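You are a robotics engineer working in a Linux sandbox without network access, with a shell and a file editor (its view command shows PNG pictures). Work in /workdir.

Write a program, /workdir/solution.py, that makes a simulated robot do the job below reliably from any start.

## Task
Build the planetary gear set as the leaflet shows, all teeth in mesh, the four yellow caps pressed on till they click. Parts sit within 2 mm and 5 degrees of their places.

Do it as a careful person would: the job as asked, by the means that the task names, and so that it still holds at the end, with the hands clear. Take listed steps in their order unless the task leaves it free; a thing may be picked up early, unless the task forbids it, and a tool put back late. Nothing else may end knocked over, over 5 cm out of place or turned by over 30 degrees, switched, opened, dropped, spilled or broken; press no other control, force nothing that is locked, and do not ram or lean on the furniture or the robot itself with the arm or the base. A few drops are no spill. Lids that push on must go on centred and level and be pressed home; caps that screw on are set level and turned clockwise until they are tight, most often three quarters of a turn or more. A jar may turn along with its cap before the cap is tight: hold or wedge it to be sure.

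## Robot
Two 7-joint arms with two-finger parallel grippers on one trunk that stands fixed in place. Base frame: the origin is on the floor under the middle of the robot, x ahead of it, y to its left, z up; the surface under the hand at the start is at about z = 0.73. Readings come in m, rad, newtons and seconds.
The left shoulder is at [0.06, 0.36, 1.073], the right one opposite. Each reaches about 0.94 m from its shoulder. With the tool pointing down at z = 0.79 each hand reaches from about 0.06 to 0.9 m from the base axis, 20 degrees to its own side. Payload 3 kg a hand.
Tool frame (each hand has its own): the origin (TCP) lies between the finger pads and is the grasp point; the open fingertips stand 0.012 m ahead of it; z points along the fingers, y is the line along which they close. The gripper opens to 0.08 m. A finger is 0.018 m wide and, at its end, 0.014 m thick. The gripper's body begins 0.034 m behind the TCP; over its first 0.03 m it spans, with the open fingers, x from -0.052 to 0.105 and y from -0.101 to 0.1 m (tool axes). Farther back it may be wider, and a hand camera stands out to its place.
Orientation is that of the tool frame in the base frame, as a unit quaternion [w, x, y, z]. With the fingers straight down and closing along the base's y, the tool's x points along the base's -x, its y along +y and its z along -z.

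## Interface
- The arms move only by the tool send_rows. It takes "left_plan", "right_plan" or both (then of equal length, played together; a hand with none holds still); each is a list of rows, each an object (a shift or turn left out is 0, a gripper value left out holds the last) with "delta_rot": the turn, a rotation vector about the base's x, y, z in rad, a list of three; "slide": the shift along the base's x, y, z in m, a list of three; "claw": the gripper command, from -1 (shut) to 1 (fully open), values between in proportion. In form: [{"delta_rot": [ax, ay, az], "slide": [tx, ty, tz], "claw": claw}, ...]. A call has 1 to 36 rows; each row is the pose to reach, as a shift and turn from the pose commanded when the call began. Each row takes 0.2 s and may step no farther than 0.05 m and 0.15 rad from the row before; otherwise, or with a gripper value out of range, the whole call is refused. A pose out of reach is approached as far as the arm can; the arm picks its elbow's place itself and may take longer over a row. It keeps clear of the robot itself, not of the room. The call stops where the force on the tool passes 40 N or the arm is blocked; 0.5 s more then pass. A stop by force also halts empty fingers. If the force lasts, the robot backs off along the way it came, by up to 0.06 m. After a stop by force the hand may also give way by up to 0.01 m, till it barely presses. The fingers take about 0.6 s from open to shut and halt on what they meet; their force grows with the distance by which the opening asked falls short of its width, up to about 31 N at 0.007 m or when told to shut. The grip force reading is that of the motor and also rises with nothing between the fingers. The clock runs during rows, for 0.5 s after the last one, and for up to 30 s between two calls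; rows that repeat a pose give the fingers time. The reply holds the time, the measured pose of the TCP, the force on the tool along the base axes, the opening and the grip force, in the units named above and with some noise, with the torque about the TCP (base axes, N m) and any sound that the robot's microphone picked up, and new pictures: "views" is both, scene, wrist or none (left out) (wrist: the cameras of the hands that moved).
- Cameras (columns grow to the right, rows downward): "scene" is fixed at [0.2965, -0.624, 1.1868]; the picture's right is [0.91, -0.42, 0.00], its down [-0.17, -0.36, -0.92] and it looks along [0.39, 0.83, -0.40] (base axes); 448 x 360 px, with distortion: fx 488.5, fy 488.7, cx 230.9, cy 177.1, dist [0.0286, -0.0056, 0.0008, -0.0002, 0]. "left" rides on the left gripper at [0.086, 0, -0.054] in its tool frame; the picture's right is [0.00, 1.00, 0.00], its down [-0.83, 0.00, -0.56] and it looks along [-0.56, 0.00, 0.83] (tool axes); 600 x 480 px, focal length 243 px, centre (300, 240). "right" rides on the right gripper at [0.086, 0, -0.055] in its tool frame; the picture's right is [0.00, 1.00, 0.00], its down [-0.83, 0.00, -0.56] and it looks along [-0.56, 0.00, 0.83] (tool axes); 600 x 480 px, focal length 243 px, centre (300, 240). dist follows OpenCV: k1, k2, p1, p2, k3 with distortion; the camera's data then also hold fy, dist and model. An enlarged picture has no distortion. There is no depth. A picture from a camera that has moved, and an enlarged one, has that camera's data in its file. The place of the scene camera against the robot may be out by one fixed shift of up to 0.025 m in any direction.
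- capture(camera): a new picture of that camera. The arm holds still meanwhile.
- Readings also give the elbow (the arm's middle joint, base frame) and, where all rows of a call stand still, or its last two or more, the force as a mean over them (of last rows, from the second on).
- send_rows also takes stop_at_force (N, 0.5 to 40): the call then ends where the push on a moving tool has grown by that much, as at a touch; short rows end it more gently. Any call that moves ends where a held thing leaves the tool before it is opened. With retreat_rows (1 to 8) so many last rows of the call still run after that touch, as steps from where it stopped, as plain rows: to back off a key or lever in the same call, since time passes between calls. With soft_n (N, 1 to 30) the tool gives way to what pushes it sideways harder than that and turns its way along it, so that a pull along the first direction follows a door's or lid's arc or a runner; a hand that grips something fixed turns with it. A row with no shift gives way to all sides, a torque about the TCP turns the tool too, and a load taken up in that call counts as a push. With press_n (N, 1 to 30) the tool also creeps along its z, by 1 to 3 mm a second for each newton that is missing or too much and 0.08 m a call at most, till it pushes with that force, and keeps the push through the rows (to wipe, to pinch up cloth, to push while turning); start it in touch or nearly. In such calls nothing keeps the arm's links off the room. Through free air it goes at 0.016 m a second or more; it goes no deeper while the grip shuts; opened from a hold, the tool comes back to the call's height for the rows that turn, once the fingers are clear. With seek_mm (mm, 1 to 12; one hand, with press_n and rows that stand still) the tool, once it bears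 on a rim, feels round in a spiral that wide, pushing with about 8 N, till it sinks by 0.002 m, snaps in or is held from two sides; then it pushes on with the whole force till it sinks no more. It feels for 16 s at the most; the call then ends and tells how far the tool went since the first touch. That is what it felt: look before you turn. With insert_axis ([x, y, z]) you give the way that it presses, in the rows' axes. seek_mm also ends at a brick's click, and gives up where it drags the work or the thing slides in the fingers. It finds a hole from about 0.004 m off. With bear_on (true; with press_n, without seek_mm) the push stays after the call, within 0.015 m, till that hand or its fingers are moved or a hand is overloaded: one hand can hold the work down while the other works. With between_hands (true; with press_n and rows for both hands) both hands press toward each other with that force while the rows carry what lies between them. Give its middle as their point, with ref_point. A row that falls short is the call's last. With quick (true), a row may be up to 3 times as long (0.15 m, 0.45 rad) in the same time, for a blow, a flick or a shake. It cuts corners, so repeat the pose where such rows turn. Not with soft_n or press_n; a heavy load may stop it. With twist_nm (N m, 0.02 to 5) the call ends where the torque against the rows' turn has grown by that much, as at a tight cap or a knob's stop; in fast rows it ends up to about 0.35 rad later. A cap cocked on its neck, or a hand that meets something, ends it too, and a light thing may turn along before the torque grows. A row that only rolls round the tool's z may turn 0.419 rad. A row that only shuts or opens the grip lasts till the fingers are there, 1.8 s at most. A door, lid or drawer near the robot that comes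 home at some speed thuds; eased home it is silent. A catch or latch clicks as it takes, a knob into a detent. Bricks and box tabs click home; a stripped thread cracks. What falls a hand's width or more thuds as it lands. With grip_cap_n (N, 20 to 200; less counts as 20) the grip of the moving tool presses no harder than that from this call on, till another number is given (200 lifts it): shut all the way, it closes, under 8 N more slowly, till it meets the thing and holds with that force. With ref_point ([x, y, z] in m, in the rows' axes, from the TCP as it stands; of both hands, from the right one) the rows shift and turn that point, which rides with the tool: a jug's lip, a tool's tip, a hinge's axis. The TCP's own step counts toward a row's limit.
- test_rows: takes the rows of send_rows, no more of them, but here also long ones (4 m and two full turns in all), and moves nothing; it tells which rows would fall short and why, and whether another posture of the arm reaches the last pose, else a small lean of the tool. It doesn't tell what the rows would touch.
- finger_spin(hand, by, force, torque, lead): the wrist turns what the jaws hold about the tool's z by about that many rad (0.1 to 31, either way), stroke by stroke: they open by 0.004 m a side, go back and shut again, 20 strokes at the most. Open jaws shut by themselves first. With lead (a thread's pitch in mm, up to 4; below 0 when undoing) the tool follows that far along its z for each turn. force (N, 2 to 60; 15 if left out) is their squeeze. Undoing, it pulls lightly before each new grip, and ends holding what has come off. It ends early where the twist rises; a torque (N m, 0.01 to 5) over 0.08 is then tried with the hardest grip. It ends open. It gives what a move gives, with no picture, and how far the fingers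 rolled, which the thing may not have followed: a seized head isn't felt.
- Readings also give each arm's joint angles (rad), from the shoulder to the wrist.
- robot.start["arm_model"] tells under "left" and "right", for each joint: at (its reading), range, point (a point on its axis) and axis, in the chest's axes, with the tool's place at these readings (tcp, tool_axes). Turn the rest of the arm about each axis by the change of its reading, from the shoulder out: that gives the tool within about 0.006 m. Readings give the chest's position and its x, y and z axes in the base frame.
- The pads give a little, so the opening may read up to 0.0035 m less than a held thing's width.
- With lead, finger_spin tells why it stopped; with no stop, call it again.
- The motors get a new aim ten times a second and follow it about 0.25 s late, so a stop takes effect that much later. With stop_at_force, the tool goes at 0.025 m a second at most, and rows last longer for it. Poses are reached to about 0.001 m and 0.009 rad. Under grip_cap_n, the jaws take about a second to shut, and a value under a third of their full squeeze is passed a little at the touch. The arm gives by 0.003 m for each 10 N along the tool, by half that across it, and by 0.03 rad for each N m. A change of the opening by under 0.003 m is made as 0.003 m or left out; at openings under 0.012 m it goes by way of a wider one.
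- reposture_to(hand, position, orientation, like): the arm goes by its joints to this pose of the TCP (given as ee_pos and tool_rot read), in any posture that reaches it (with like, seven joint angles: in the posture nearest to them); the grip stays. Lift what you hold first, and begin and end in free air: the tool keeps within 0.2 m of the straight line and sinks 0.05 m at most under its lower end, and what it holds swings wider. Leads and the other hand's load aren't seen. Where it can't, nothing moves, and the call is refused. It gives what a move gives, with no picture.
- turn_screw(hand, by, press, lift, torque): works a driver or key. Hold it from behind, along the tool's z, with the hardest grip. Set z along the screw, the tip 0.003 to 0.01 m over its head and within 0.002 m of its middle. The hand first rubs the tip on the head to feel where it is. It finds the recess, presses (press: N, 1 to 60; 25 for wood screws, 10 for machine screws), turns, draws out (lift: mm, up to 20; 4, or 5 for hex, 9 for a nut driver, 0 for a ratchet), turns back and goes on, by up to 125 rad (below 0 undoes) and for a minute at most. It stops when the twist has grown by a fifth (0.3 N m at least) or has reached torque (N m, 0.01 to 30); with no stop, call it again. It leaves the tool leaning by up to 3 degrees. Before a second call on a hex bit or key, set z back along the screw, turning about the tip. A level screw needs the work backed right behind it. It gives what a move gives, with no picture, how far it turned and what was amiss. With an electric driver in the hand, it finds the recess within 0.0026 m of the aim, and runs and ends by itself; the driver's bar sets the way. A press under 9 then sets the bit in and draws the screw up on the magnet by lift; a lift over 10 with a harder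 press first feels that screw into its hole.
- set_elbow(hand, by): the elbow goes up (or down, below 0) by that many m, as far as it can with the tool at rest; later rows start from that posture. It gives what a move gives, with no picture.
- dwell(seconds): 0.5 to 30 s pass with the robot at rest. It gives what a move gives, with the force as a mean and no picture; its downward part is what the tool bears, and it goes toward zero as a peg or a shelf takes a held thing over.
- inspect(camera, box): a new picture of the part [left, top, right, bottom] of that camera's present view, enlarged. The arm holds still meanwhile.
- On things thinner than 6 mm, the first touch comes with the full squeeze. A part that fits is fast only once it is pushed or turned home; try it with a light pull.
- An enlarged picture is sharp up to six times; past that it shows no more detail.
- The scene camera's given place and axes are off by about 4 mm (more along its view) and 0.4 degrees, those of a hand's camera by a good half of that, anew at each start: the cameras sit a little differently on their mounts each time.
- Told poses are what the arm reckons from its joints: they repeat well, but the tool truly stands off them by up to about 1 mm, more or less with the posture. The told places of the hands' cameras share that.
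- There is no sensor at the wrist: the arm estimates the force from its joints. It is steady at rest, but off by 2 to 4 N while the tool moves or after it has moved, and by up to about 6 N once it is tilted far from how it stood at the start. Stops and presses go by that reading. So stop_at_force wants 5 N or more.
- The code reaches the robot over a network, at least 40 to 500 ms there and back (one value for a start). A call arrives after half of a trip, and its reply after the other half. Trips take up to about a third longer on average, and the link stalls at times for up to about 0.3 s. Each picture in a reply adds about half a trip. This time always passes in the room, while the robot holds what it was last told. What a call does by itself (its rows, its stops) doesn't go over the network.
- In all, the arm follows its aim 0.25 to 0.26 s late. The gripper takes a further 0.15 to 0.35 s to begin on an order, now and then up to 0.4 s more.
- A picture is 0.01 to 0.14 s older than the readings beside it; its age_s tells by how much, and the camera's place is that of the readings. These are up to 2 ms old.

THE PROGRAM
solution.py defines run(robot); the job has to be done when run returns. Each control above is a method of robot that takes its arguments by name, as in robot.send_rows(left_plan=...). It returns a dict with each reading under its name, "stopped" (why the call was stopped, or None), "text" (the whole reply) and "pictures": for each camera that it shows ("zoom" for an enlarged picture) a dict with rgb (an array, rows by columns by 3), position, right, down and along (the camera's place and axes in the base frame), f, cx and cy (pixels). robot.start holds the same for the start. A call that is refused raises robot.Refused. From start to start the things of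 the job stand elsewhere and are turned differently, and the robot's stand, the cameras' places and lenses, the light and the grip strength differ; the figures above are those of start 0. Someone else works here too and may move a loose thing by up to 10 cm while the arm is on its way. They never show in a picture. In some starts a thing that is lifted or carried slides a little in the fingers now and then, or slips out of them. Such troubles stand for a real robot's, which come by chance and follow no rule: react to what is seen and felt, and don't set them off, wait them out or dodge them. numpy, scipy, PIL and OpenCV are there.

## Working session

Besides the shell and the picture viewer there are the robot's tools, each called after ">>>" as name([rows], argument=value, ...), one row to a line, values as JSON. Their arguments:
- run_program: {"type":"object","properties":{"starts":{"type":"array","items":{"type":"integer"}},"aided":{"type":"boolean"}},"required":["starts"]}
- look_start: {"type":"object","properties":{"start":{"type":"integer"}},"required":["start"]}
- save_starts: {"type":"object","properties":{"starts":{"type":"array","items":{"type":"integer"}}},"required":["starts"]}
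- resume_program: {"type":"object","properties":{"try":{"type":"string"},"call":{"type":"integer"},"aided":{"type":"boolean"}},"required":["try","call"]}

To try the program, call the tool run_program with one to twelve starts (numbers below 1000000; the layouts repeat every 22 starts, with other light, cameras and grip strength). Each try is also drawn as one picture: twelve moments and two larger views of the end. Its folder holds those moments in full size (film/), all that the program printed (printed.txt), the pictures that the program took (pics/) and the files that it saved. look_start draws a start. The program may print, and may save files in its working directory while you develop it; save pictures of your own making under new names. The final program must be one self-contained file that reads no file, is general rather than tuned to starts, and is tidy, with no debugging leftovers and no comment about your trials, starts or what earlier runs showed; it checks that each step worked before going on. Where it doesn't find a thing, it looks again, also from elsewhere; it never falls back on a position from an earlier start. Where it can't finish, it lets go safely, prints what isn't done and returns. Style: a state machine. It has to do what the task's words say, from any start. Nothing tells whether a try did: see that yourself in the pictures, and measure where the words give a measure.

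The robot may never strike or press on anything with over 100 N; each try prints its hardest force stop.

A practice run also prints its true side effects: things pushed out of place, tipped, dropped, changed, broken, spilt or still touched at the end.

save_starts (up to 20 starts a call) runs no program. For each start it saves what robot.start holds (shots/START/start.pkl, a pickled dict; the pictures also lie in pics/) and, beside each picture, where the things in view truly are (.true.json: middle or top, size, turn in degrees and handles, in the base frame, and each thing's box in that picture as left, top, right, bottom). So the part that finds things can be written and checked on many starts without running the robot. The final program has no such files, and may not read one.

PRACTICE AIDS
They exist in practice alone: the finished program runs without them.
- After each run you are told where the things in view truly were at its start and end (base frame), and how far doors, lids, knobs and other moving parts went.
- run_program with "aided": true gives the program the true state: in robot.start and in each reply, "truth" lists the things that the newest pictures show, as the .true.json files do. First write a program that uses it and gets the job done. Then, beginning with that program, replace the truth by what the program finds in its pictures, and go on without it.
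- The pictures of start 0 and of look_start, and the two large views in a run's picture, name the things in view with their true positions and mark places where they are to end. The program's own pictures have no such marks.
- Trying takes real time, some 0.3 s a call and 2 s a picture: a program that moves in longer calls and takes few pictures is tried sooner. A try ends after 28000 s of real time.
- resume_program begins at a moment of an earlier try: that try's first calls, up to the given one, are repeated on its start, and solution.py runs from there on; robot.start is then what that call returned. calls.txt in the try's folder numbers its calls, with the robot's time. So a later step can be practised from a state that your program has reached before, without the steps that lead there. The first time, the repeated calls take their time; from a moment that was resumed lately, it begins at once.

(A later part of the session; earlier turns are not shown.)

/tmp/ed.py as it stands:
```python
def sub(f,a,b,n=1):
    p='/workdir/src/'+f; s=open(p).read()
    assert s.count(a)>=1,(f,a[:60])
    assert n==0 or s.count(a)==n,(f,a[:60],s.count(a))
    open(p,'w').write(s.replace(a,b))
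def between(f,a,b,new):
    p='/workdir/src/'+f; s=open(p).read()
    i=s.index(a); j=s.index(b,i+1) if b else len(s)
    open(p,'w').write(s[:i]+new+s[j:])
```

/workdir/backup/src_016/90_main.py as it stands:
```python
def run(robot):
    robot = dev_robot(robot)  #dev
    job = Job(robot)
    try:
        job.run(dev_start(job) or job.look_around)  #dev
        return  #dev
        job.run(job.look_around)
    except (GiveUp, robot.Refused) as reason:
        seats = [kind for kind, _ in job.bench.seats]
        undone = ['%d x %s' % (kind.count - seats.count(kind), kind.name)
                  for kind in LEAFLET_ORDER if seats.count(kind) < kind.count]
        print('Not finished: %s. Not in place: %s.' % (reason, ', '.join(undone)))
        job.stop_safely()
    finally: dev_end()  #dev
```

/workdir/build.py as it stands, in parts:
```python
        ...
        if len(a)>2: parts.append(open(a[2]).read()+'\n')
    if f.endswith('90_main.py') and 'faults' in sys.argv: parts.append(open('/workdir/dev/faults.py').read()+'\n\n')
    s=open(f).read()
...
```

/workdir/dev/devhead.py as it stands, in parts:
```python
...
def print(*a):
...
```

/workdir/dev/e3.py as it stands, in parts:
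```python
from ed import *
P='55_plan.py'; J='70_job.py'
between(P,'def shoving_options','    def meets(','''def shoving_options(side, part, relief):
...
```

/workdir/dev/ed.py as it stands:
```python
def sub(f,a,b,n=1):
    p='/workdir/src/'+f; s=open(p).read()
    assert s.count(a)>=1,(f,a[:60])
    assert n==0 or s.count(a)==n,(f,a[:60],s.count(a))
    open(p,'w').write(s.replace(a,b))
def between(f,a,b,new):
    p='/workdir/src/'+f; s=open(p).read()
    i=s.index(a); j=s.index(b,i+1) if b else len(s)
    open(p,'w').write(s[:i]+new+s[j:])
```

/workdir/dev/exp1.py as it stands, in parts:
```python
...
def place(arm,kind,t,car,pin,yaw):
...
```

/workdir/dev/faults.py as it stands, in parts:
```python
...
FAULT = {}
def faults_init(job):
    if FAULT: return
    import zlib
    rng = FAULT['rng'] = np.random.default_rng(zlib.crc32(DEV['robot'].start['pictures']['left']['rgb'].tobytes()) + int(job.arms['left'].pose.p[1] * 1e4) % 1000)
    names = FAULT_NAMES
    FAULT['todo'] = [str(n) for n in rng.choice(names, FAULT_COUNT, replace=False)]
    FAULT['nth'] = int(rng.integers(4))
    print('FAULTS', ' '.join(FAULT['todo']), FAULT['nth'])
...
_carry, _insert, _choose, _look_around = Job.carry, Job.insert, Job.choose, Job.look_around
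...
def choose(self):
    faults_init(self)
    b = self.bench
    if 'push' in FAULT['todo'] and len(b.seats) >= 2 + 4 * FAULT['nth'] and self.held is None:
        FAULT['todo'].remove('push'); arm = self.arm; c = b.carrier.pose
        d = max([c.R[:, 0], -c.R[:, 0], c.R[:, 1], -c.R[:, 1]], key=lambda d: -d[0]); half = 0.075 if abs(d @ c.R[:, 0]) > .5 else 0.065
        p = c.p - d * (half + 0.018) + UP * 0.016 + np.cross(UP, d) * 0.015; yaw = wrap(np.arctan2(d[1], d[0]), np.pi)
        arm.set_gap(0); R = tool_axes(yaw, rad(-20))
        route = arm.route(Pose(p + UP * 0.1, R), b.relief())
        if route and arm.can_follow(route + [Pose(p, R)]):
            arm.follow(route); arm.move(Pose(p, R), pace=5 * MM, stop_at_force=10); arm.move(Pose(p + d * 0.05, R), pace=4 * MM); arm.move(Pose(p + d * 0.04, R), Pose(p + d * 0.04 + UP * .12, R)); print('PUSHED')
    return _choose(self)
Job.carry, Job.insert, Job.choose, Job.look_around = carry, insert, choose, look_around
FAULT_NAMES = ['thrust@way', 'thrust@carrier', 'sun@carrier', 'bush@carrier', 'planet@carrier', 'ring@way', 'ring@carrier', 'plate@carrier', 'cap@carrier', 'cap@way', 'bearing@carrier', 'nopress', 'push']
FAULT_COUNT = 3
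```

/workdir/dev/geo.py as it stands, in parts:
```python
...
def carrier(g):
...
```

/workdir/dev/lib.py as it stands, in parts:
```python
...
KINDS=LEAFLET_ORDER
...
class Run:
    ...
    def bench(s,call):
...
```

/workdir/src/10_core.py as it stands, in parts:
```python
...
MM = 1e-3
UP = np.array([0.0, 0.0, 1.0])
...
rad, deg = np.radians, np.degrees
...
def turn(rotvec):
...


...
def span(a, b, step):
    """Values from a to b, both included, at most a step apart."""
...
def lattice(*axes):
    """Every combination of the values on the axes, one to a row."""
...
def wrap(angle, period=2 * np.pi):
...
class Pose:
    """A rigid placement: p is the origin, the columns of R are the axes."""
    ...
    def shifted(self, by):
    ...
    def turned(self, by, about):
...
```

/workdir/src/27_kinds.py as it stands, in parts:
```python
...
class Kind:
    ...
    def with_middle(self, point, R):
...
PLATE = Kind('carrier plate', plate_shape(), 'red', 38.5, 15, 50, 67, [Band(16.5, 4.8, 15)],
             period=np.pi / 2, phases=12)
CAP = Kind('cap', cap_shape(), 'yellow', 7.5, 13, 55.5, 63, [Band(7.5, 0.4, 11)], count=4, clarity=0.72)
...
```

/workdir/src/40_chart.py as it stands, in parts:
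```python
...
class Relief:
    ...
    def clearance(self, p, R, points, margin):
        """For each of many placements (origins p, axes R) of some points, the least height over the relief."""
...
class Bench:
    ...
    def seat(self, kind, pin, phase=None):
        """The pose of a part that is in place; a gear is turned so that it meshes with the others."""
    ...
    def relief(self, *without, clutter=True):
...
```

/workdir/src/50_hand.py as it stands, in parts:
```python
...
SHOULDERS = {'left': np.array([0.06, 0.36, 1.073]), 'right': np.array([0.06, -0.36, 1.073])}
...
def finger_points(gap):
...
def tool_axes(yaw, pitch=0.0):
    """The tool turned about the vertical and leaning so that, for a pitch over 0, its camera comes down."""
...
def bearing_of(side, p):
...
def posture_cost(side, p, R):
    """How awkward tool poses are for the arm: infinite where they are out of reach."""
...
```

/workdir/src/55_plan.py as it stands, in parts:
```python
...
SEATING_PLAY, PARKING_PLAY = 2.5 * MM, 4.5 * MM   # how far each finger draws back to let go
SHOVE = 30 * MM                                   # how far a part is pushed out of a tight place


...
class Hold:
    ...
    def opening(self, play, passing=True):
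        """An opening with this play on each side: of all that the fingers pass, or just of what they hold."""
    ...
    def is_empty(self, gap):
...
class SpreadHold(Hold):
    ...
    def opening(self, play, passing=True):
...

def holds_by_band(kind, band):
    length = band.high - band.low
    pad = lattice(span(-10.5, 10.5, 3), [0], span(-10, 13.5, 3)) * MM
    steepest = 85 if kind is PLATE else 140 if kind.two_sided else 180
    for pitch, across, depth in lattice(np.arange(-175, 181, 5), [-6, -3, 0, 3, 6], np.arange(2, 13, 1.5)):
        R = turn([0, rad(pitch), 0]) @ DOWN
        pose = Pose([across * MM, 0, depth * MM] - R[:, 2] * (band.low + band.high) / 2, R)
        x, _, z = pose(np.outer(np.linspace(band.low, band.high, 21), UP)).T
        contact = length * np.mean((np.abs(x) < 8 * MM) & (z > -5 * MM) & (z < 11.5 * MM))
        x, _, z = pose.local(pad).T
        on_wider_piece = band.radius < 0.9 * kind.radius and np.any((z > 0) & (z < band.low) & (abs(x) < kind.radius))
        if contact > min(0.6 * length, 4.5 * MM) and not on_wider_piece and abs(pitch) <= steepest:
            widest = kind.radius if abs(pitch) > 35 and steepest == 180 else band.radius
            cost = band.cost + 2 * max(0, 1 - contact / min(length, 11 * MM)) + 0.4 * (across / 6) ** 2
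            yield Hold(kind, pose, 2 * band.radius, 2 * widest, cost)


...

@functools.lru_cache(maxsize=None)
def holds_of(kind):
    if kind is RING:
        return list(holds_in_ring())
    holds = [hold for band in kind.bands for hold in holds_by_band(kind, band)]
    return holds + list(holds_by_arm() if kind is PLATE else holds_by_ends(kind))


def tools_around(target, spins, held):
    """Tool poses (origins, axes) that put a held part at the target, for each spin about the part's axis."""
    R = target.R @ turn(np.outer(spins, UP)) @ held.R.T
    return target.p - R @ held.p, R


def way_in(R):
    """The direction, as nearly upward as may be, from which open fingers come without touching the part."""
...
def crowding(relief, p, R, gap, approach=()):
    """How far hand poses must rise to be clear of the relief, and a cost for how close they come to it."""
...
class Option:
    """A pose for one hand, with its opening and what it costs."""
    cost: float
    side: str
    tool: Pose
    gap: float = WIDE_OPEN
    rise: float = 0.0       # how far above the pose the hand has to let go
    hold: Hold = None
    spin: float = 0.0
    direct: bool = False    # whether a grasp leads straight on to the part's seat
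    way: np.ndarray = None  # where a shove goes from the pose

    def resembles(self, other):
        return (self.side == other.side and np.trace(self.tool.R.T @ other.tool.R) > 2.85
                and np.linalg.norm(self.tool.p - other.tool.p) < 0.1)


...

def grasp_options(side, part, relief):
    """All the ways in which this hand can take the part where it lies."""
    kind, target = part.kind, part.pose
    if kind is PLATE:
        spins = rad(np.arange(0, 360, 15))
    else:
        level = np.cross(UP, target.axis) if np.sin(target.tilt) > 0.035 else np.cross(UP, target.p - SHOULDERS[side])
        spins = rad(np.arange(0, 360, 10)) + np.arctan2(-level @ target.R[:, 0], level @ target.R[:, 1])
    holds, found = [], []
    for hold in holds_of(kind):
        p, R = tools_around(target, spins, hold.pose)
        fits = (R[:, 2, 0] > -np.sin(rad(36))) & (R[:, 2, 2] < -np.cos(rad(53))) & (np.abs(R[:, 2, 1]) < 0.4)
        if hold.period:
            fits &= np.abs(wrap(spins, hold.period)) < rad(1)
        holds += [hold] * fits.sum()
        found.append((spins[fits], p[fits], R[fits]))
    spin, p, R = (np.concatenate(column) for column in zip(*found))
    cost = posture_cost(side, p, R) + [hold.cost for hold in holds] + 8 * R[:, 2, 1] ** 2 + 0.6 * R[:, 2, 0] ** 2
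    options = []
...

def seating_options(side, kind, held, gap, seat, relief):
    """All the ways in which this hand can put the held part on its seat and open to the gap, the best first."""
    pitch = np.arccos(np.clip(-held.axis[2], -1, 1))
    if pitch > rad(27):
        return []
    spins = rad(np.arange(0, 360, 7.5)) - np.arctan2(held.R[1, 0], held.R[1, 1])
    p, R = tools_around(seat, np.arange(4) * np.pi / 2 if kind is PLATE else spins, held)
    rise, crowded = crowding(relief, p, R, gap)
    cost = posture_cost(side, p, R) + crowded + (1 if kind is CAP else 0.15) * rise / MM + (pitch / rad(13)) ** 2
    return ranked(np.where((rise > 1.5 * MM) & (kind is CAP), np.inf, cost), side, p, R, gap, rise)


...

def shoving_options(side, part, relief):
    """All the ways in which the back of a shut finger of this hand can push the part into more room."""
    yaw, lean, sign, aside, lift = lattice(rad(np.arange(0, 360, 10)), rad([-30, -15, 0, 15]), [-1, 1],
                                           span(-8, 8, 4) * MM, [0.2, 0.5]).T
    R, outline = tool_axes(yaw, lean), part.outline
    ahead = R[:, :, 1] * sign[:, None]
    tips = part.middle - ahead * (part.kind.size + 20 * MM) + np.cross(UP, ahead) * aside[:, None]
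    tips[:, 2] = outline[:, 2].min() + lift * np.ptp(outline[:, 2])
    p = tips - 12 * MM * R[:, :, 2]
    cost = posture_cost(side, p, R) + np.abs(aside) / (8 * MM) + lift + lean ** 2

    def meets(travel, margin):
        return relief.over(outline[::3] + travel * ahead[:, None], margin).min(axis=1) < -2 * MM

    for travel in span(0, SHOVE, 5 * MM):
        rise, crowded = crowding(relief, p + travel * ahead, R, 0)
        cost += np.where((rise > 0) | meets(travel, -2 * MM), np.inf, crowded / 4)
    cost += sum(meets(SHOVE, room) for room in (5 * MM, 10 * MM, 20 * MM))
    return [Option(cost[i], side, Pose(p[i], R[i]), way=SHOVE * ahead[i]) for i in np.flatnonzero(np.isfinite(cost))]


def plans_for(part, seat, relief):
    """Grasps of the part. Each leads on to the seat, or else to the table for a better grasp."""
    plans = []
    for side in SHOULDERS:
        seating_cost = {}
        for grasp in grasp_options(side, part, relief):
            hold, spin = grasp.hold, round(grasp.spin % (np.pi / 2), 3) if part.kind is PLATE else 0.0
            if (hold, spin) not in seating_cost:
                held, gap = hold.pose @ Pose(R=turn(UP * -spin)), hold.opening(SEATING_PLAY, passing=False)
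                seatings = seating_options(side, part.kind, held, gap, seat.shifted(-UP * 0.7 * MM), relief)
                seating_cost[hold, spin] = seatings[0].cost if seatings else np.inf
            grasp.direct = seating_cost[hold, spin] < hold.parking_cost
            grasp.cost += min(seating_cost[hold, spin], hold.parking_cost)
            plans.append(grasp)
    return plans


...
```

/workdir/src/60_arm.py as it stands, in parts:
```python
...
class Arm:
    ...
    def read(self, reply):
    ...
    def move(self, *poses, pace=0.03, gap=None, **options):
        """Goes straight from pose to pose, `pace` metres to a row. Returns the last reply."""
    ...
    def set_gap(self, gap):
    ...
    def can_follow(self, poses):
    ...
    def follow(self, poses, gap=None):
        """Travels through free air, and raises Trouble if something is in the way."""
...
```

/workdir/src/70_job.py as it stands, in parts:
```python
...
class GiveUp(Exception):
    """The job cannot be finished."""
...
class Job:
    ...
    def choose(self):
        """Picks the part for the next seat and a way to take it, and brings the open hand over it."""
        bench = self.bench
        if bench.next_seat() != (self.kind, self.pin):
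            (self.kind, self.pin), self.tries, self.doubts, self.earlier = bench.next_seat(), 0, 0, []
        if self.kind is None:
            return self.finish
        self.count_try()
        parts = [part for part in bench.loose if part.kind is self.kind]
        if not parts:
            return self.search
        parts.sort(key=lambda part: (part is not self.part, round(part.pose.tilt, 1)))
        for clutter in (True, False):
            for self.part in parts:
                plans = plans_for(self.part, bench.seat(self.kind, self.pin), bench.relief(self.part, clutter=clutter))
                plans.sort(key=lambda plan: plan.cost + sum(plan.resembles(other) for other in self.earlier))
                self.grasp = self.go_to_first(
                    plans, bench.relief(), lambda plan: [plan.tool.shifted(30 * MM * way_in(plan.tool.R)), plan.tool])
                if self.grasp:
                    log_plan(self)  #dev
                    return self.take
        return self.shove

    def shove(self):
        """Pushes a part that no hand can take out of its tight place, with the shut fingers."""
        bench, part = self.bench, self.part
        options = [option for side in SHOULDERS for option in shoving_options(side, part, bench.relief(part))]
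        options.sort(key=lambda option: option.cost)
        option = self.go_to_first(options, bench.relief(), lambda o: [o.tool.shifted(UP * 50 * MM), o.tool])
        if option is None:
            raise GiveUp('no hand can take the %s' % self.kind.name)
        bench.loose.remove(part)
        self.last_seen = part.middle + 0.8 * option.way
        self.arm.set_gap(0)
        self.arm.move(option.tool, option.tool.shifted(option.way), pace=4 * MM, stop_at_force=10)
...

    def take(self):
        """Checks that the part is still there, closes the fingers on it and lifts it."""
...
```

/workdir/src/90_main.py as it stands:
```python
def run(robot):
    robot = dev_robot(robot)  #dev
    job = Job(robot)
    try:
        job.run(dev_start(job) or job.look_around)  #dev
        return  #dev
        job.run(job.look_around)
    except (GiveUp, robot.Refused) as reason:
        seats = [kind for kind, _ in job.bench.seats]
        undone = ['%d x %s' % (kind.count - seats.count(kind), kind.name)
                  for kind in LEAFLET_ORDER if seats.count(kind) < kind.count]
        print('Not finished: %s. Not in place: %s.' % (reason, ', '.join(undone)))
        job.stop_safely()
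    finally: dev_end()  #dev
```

View /tmp/a.png

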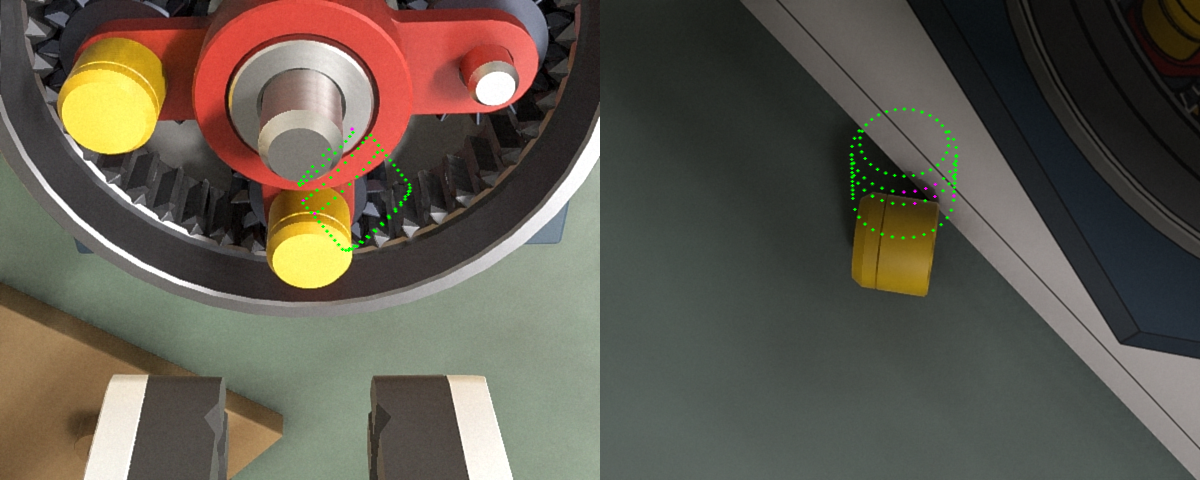

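```bash
cd /workdir/dev; cat > e4.py <<'EOF'
from ed import *
P='55_plan.py'; J='70_job.py'
between(P,'def shoving_options','def plans_for(','')
sub(P,'''SHOVE = 30 * MM                                   # how far a part is pushed out of a tight place
''','')
sub(P,'''    way: np.ndarray = None  # where a shove goes from the pose
''','')
between(J,'        return self.shove\n','    def take(self)','''        raise GiveUp('no hand can take the %s' % self.kind.name)

''')
sub(P,'''def holds_by_band(''','''class AskewHold(Hold):
    """The pads pinch a part across opposite rims, and it may turn between them."""

    def reads_as(self, gap):
        return not self.is_empty(gap) and gap < self.width + 2 * MM


def holds_by_band(''')
sub(P,'''def tools_around(''','''@functools.lru_cache(maxsize=None)
def askew_holds_of(kind):
    """Holds that are only good for taking a part out of a tight place."""
    holds = []
    for skew, pitch, across, depth in lattice(np.arange(-75, 76, 15), np.arange(0, 360, 10), [-6, 0, 6], [4, 7, 10]):
        pose = kind.with_middle(np.array([across, 0, depth]) * MM, turn([0, rad(pitch), 0]) @ turn([rad(skew), 0, 0]))
        points = pose(kind.outline)
        x, y, z = points[np.argsort(points[:, 1])[[0, -1]]].T
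        width, offset = np.ptp(y), np.hypot(np.ptp(x), np.ptp(z))
        if np.all((np.abs(x) < 8.5 * MM) & (z > -5 * MM) & (z < 11.5 * MM)) and offset < 0.7 * width < 42 * MM:
            holds.append(AskewHold(kind, pose.shifted([0, -y.mean(), 0]), width, width, 2 * offset / width))
    return holds


def tools_around(''')
sub(P,'''def grasp_options(side, part, relief):
    """All the ways in which this hand can take the part where it lies."""''','''def grasp_options(side, part, kinds_of_hold, relief):
    """All the ways in which this hand can take the part where it lies."""''')
sub(P,'    for hold in holds_of(kind):\n','    for hold in kinds_of_hold:\n')
sub(P,'''def plans_for(part, seat, relief):''','''def plans_for(part, holds, seat, relief):''')
sub(P,'''    for side in SHOULDERS:
        seating_cost = {}
        for grasp in grasp_options(side, part, relief):''','''    for side in SHOULDERS if holds else ():
        seating_cost = {}
        for grasp in grasp_options(side, part, holds, relief):''')
sub(J,'''        for clutter in (True, False):
            for self.part in parts:
                plans = plans_for(self.part, bench.seat(self.kind, self.pin), bench.relief(self.part, clutter=clutter))
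''','''        seat = bench.seat(self.kind, self.pin)
        for holds, clutter in ((holds_of, True), (holds_of, False), (askew_holds_of, False)):
            for self.part in parts:
                plans = plans_for(self.part, holds(self.kind), seat, bench.relief(self.part, clutter=clutter))
''')
EOF
python3 e4.py; cat > t25.py <<'EOF'
from lib import *
def show(o): return '%s c%.1f lean %.0f roll %.0f p %s gap %.1f w %.1f'%(o.side,o.cost,-deg(np.arctan2(o.tool.R[2,0],-o.tool.R[2,2])),deg(np.arcsin(o.tool.R[2,1])),o.tool.p*1e3,o.gap*1e3,o.hold.width*1e3)
print({k.name:len(askew_holds_of(k)) for k in KINDS})
for run,call in (('016_start8',552),('021_start8',561),('021_start8',580),('021_start8',589),('021_start8',597)):
    B=Run(run).bench(call); p=[p for p in B.loose if p.kind is CAP][0]; t=time.time()
    P=sorted(plans_for(p,askew_holds_of(CAP),B.seat(CAP,3),B.relief(p,clutter=False)),key=lambda o:o.cost); print(run,call,len(P),[show(o) for o in P[:2]],time.time()-t)
EOF
python3 t25.py
```

```text
{'thrust ring': 1177, 'sun gear': 1302, 'bush': 1801, 'planet gear': 812, 'ring gear': 0, 'carrier plate': 0, 'cap': 2282, 'pilot bearing': 1247}
016_start8 552 2 ['right c8.3 lean 9 roll -1 p [708.97   9.49 746.22] gap 25.5 w 18.5', 'right c8.9 lean 9 roll -1 p [708.97   9.49 746.22] gap 22.5 w 18.5'] 0.309476375579834
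021_start8 561 10 ['left c8.8 lean -9 roll 0 p [737.75  28.7  747.1 ] gap 24.3 w 17.3', 'right c9.0 lean -9 roll 0 p [737.75  28.7  747.1 ] gap 24.3 w 17.3'] 0.28652381896972656
021_start8 580 4 ['left c9.6 lean -47 roll -7 p [860.71 125.87 748.75] gap 25.9 w 18.9', 'left c9.6 lean -50 roll 0 p [860.37 127.34 748.71] gap 25.9 w 18.9'] 0.27155041694641113
021_start8 589 8 ['left c6.1 lean 32 roll -1 p [859.38 111.12 746.76] gap 25.5 w 18.5', 'left c6.6 lean 22 roll -1 p [860.94 111.1  747.55] gap 25.5 w 18.5'] 0.2621910572052002
021_start8 597 0 [] 0.250227689743042
```

```bash
cd /workdir/dev; cat > e5.py <<'EOF'
from ed import *
P='55_plan.py'
between(P,'def grasp_options(','def seating_options(','''def grasp_options(side, part, holds, relief):
    """All the ways in which this hand can get one of the holds on the part where it lies."""
    kind, target = part.kind, part.pose
    if kind is PLATE:
        spins = rad(np.arange(0, 360, 15))
    else:
        level = np.cross(UP, target.axis) if np.sin(target.tilt) > 0.035 else np.cross(UP, target.p - SHOULDERS[side])
        spins = rad(np.arange(0, 360, 10)) + np.arctan2(-level @ target.R[:, 0], level @ target.R[:, 1])
    used, found = [], []
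    for hold in holds:
        p, R = tools_around(target, spins, hold.pose)
        fits = (R[:, 2, 0] > -np.sin(rad(36))) & (R[:, 2, 2] < -np.cos(rad(53))) & (np.abs(R[:, 2, 1]) < 0.4)
        if hold.period:
            fits &= np.abs(wrap(spins, hold.period)) < rad(1)
        used += [hold] * fits.sum()
        found.append((spins[fits], p[fits], R[fits]))
    if not used:
        return []
    spin, p, R = (np.concatenate(column) for column in zip(*found))
    cost = posture_cost(side, p, R) + [hold.cost for hold in used] + 8 * R[:, 2, 1] ** 2 + 0.6 * R[:, 2, 0] ** 2
    options = []
    for play, extra in ((3.5 * MM, 0), (2 * MM, 0.6)):
        gaps = np.array([hold.opening(play) for hold in used])
        for gap in np.unique(gaps):
            index = np.flatnonzero((gaps == gap) & np.isfinite(cost))
            index = index[relief.clearance(p[index], R[index], finger_points(gap)[::7], 1 * MM) > 0]
            rise, crowded = crowding(relief, p[index], R[index], gap, (6 * MM, 15 * MM))
            clear = (rise == 0) & np.isfinite(crowded)
            options += [Option(cost[i] + extra + c, side, Pose(p[i], R[i]), gap, hold=used[i], spin=spin[i])
                        for i, c in zip(index[clear], crowded[clear])]
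    return options


''')
sub(P,'    for side in SHOULDERS if holds else ():','    for side in SHOULDERS:')
sub(P,'''np.arange(-75, 76, 15), np.arange(0, 360, 10), [-6, 0, 6], [4, 7, 10]):''','''span(-80, 80, 10), np.arange(0, 360, 7.5), [-6, 0, 6], [4, 7, 10]):''')
sub(P,'''        width, offset = np.ptp(y), np.hypot(np.ptp(x), np.ptp(z))''','''        width, offset = round(np.ptp(y), 4), np.hypot(np.ptp(x), np.ptp(z))''')
EOF
python3 e5.py; python3 t25.py; cd ..; python3 build.py resume 016_start8 552
```

```text
{'thrust ring': 2363, 'sun gear': 2154, 'bush': 3923, 'planet gear': 1549, 'ring gear': 0, 'carrier plate': 0, 'cap': 4298, 'pilot bearing': 2507}
016_start8 552 24 ['left c8.5 lean -14 roll 1 p [709.39   8.86 745.54] gap 25.5 w 18.5', 'right c8.6 lean -14 roll 1 p [709.39   8.86 745.54] gap 25.5 w 18.5'] 0.48105692863464355
021_start8 561 18 ['left c8.5 lean -7 roll 0 p [737.07  28.74 747.42] gap 24.8 w 17.8', 'right c8.7 lean 7 roll -0 p [737.07  28.74 747.42] gap 24.8 w 17.8'] 0.4323549270629883
021_start8 580 30 ['left c8.2 lean 23 roll -0 p [860.35 127.04 746.92] gap 25.8 w 18.8', 'left c8.3 lean 15 roll -0 p [855.8  127.37 745.78] gap 25.8 w 18.8'] 0.4207112789154053
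021_start8 589 15 ['left c6.1 lean 32 roll -1 p [859.38 111.12 746.76] gap 25.5 w 18.5', 'left c6.3 lean 24 roll -1 p [860.54 111.11 747.37] gap 25.5 w 18.5'] 0.4215421676635742
021_start8 597 6 ['left c5.5 lean 33 roll -1 p [860.48 129.72 746.64] gap 24.8 w 17.8', 'left c6.1 lean 33 roll -1 p [860.48 129.72 746.64] gap 21.8 w 17.8'] 0.4183375835418701
```

>>> resume_program(try="016_start8", call=552)

```text
start 8: the program ran to its end; ended at 882 s after 89 calls; force stops 0; side effects: none; picture: runs/023_start8/film.png
truly, at the start (base frame, m): planet carrier middle [0.656, 0.083, 0.77], turned 123.0 degrees; thrust ring middle [0.632, 0.261, 0.749], turned -97.0 degrees; sun gear middle [0.646, 0.416, 0.754], turned 134.0 degrees; ring gear middle [0.834, 0.424, 0.754], turned -92.0 degrees; carrier plate middle [0.783, 0.261, 0.746], turned -102.0 degrees; pilot bearing middle [0.698, 0.319, 0.744], turned -147.0 degrees; flanged bush middle [0.578, -0.31, 0.739], turned 153.0 degrees; planet gear middle [0.822, -0.119, 0.746], turned -47.0 degrees; flanged bush middle [0.627, -0.167, 0.748], turned -24.0 degrees; planet gear middle [0.775, -0.197, 0.746], turned 1.0 degrees; flanged bush middle [0.813, -0.33, 0.738], turned 167.0 degrees; planet gear middle [0.658, -0.052, 0.746], turned 163.0 degrees; flanged bush middle [0.663, -0.294, 0.748], turned -136.0 degrees; planet gear middle [0.814, -0.023, 0.742], turned 71.0 degrees; retaining cap middle [0.634, -0.219, 0.745], turned -47.0 degrees; retaining cap middle [0.723, -0.089, 0.745], turned -171.0 degrees
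truly, at the end (base frame, m): planet carrier middle [0.656, 0.083, 0.77], turned 123.0 degrees; thrust ring middle [0.656, 0.083, 0.764], turned -111.0 degrees; sun gear middle [0.656, 0.083, 0.781], turned 120.0 degrees; ring gear middle [0.657, 0.083, 0.777], turned -89.0 degrees; carrier plate middle [0.656, 0.084, 0.788], turned -148.0 degrees; pilot bearing middle [0.656, 0.083, 0.802], turned -155.0 degrees; planet gear middle [0.64, 0.109, 0.773], turned 62.0 degrees; planet gear middle [0.672, 0.058, 0.773], turned 114.0 degrees; planet gear middle [0.682, 0.099, 0.773], turned -131.0 degrees; planet gear middle [0.631, 0.067, 0.773], turned 76.0 degrees; retaining cap middle [0.64, 0.109, 0.792], turned 61.0 degrees; retaining cap middle [0.672, 0.058, 0.792], turned -174.0 degrees; retaining cap middle [0.631, 0.067, 0.792], turned 53.0 degrees; retaining cap middle [0.681, 0.099, 0.792], turned -96.0 degrees; yellow test lead middle [0.703, -0.38, 0.733]; ring gear parts board middle [0.713, 0.352, 0.74], turned -97.0 degrees
The gear set is built.
```

```bash
cd /workdir; cut -c1-170 runs/023_start8/log.txt | head -50
```

```text
stock [('pilot', [698, 318, 745], 0), ('cap', [705, 16, 737], 92)] missing []
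== choose None None call 552 t 0 rt 1
 #553 r t765 p [ 379.  -359.4 1030.5] e [-1.   0.6  0.5] 0.3 F [-0.3, 0.5, 0.2] gap 19.8/0N el 1/-361 j 0.0,-0.7,-0.0   
 #555 l t770 p [709.    8.1 775.9] e [-0.  -0.5  0.4] 0.2 F [0.9, 0.0, 0.6] gap 20.0/0N el 21/215 j 0.4,1.2,0.2   
   plan left cost 8.5 direct False tilt 92 pitch 103 held [0.56 2.75 8.54] lean -14 roll 1 twist -28 gap 25.5
== take cap 3 call 555 t 770.1 rt 13
 #556 l t771 p [709.1   9.  775.6] e [ 0.1  0.9 -0.3] 0.0 F [0.9, -0.2, 0.2] gap 26.0/0N el 21/215 j 0.4,1.2,0.2   
   v0 cap q 0.49 n 81 at [705.9  15.5 737. ] tilt 91.7 pregrasp shift [1.22 0.14 0.  ]
== locate cap 3 call 557 t 771.2 rt 15
 #559 l t773 p [732.3 -30.6 849. ] e [-0.6 -0.7 -0.6] 0.4 F [0.4, -1.5, -0.4] gap 26.0/0N el 28/227 j 0.4,1.0,0.3   
   examine [704.62  15.5  737.21] cap [(0.68, 91, np.float64(0.7)), (0.67, 91, np.float64(0.8))]
   v1 cap q 0.68 n 91 at [704.9  15.6 738.2] tilt 90.7 examine hover 0.6 support 0.95
 #562 l t775 p [696.4  21.1 820.5] e [0.5 1.3 0.3] 0.5 F [0.3, -0.8, 0.0] gap 26.0/0N el 27/247 j 0.3,0.9,0.2   
   examine [704.62  15.5  737.21] cap [(0.43, 9, np.float64(5.1)), (0.37, 124, np.float64(13.4)), (0.59, 91, np.float64(-1.3))]
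   v2 cap q 0.59 n 75 at [706.1  15.5 737.3] tilt 91.4 examine hover -0.3 support 0.82
== choose cap 3 call 563 t 775.3 rt 24
 #565 l t780 p [708.6   7.7 775.9] e [-0.7 -0.3  0.3] 0.6 F [0.7, 0.9, 0.8] gap 26.0/0N el 22/214 j 0.4,1.2,0.2   
   plan left cost 8.4 direct False tilt 91 pitch 101 held [1.19 3.72 8.71] lean -14 roll 1 twist -38 gap 25.9
== take cap 3 call 565 t 779.5 rt 28
 #566 l t780 p [708.8   7.8 775.9] e [0.2 0.1 0. ] 0.2 F [0.4, 0.7, 0.5] gap 26.0/0N el 22/214 j 0.4,1.2,0.2   
   v3 cap q 0.58 n 87 at [705.9  15.7 737.5] tilt 90.8 pregrasp shift [-0.15  0.19  0.19]
 #568 l t781 p [710.1   8.5 765.8] e [0.8 0.3 0. ] 0.4 F [0.4, -0.2, 1.1] gap 26.0/0N el 22/213 j 0.4,1.2,0.2   
 #569 l t783 p [709.    7.6 745.5] e [-0.6 -0.7 -0.3] 0.3 F [-0.9, 0.9, 0.8] gap 26.0/0N el 21/212 j 0.4,1.2,0.2 stop_at_force  
 #570 l t784 p [709.1   7.6 745.5] e [0.1 0.  0. ] 0.0 F [-0.7, 0.9, 1.0] gap 17.0/42N el 21/212 j 0.4,1.2,0.2   
 #571 l t786 p [708.9   8.2 775.6] e [-0.2  0.6 -0.1] 0.0 F [2.0, -0.7, -0.5] gap 17.0/42N el 23/215 j 0.4,1.1,0.2   
   v4 cap q 0.64 n 94 at [705.4  16.2 768.4] tilt 92.0 held moved [ 0.67 -0.88  0.3 ] 1.3
== set_down cap 3 call 572 t 785.8 rt 38
 #574 l t790 p [456.2  34.3 759.9] e [ 0.3  0.  -0.6] 0.3 F [1.2, -1.2, 0.2] gap 17.0/41N el 49/248 j 0.4,0.6,0.3   
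   v5 cap q 0.61 n 94 at [450.4  39.6 752.3] tilt 94.3 held moved [-0.11  0.   -0.05] 0.2
   park tilt 94 rise 0.0 above 14.4
 #576 l t792 p [455.7  34.  746.2] e [-0.6  0.1  0.6] 0.2 F [0.3, -0.7, 0.9] gap 17.0/42N el 49/244 j 0.4,0.6,0.3 stop_at_force  
 #577 l t793 p [455.8  33.9 746.2] e [ 0.1 -0.1  0. ] 0.0 F [0.4, -0.7, 1.1] gap 28.1/0N el 49/244 j 0.4,0.6,0.3   
 #578 l t794 p [456.1  34.6 785.6] e [ 0.3  0.7 -0.6] 0.0 F [1.3, 0.9, -0.9] gap 28.1/0N el 46/256 j 0.4,0.5,0.3   
== locate cap 3 call 578 t 794.5 rt 50
 #580 l t796 p [491.3   5.  834.9] e [ 0.1 -0.7  1.1] 0.4 F [-0.4, 0.1, -1.6] gap 28.1/0N el 39/261 j 0.4,0.4,0.3   
   examine [449.82  39.63 738.42] cap [(0.7, 90, np.float64(0.1))]
   v6 cap q 0.70 n 96 at [449.2  37.7 737.6] tilt 90.5 examine hover 0.1 support 0.97
== choose cap 3 call 581 t 795.8 rt 53
 #582 l t800 p [ 379.9  360.  1029.6] e [-0.1  0.  -0.4] 0.7 F [0.3, -1.3, 0.2] gap 28.1/0N el -4/355 j -0.0,-0.7,0.0   
 #584 r t804 p [447.5  38.5 776.2] e [ 0.8  0.5 -0.3] 0.2 F [-0.6, 0.3, 0.4] gap 19.8/0N el 92/-240 j 0.4,0.6,0.4   
   plan right cost 4.2 direct False tilt 90 pitch 70 held [-5.36  0.   11.45] lean 20 roll -0 twist -52 gap 22.0
== take cap 3 call 584 t 804.3 rt 63
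 #585 r t806 p [447.6  38.3 776.3] e [ 0.1 -0.2  0.1] 0.0 F [-0.7, 0.0, -0.1] gap 22.8/0N el 92/-240 j 0.4,0.6,0.4   
   v7 cap q 0.67 n 100 at [450.4  38.2 737.8] tilt 90.1 pregrasp shift [1.2  0.41 0.21]
 #587 r t806 p [446.4  37.7 766.7] e [-1.5 -0.7 -0. ] 0.2 F [-0.3, 0.9, 1.1] gap 22.8/0N el 93/-237 j 0.4,0.6,0.4   
 #588 r t808 p [448.2  38.9 746.9] e [0.3 0.5 0.2] 0.3 F [-0.1, -0.6, 0.4] gap 22.8/0N el 95/-229 j 0.4,0.7,0.3 stop_at_force  
 #589 r t809 p [448.2  38.9 746.9] e [0. 0. 0.] 0.0 F [-0.1, -0.6, 0.4] gap 13.8/42N el 95/-229 j 0.4,0.7,0.3   
 #590 r t811 p [448.1  38.9 765.8] e [-0.1  0.  -1.1] 0.0 F [0.3, 0.0, -0.6] gap 13.8/42N el 93/-236 j 0.4,0.6,0.4   
   v8 cap q 0.74 n 76 at [451.   39.4 756.6] tilt 90.1 held moved [-0.2  1.2  0.6] 0.2
== set_down cap 3 call 591 t 810.6 rt 72
```

```bash
cd /workdir; python3 - <<'EOF'
s=open('dev/faults.py').read()
a=s.index("        FAULT['todo'].remove('push')"); b=s.index("    return _choose(self)")
s=s[:a]+'''        FAULT['todo'].remove('push'); arm = self.arm; c = b.carrier.pose; rng = FAULT['rng']
        top = Pose(c.p + UP * 0.084, tool_axes(bearing_of(arm.side, c.p)))
        route = arm.route(top.shifted(UP * 0.03), b.relief())
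        if route and arm.can_follow(route + [top]):
            arm.follow(route); arm.set_gap(0.03); arm.move(top, pace=5 * MM, stop_at_force=10); arm.set_gap(0)
            d = rng.uniform(0.02, 0.09); end = top.shifted([-d, 0, 0.002]).turned(UP * rng.uniform(-0.15, 0.15), top.p + [-d, 0, 0])
            arm.move(top.shifted(UP * 0.002), end, pace=5 * MM); arm.set_gap(0.03); arm.rise(0.08); print('PUSHED', round(d, 3))
'''+s[b:]
s=s[:s.index('FAULT_NAMES = ')]+"""FAULT_NAMES = ['thrust@carrier', 'bush@carrier', 'bush@way', 'planet@way', 'ring@carrier', 'plate@carrier', 'plate@way', 'cap@carrier', 'cap@way', 'bearing@way', 'nopress', 'nopress', 'push', 'push', 'push']
FAULT_COUNT = 3
"""
s=s.replace("FAULT['todo'] = [str(n) for n in rng.choice(names, FAULT_COUNT, replace=False)]","FAULT['todo'] = sorted({str(n) for n in rng.choice(names, FAULT_COUNT, replace=False)})")
open('dev/faults.py','w').write(s)
EOF
python3 build.py faults
```

```text
(no output)
```

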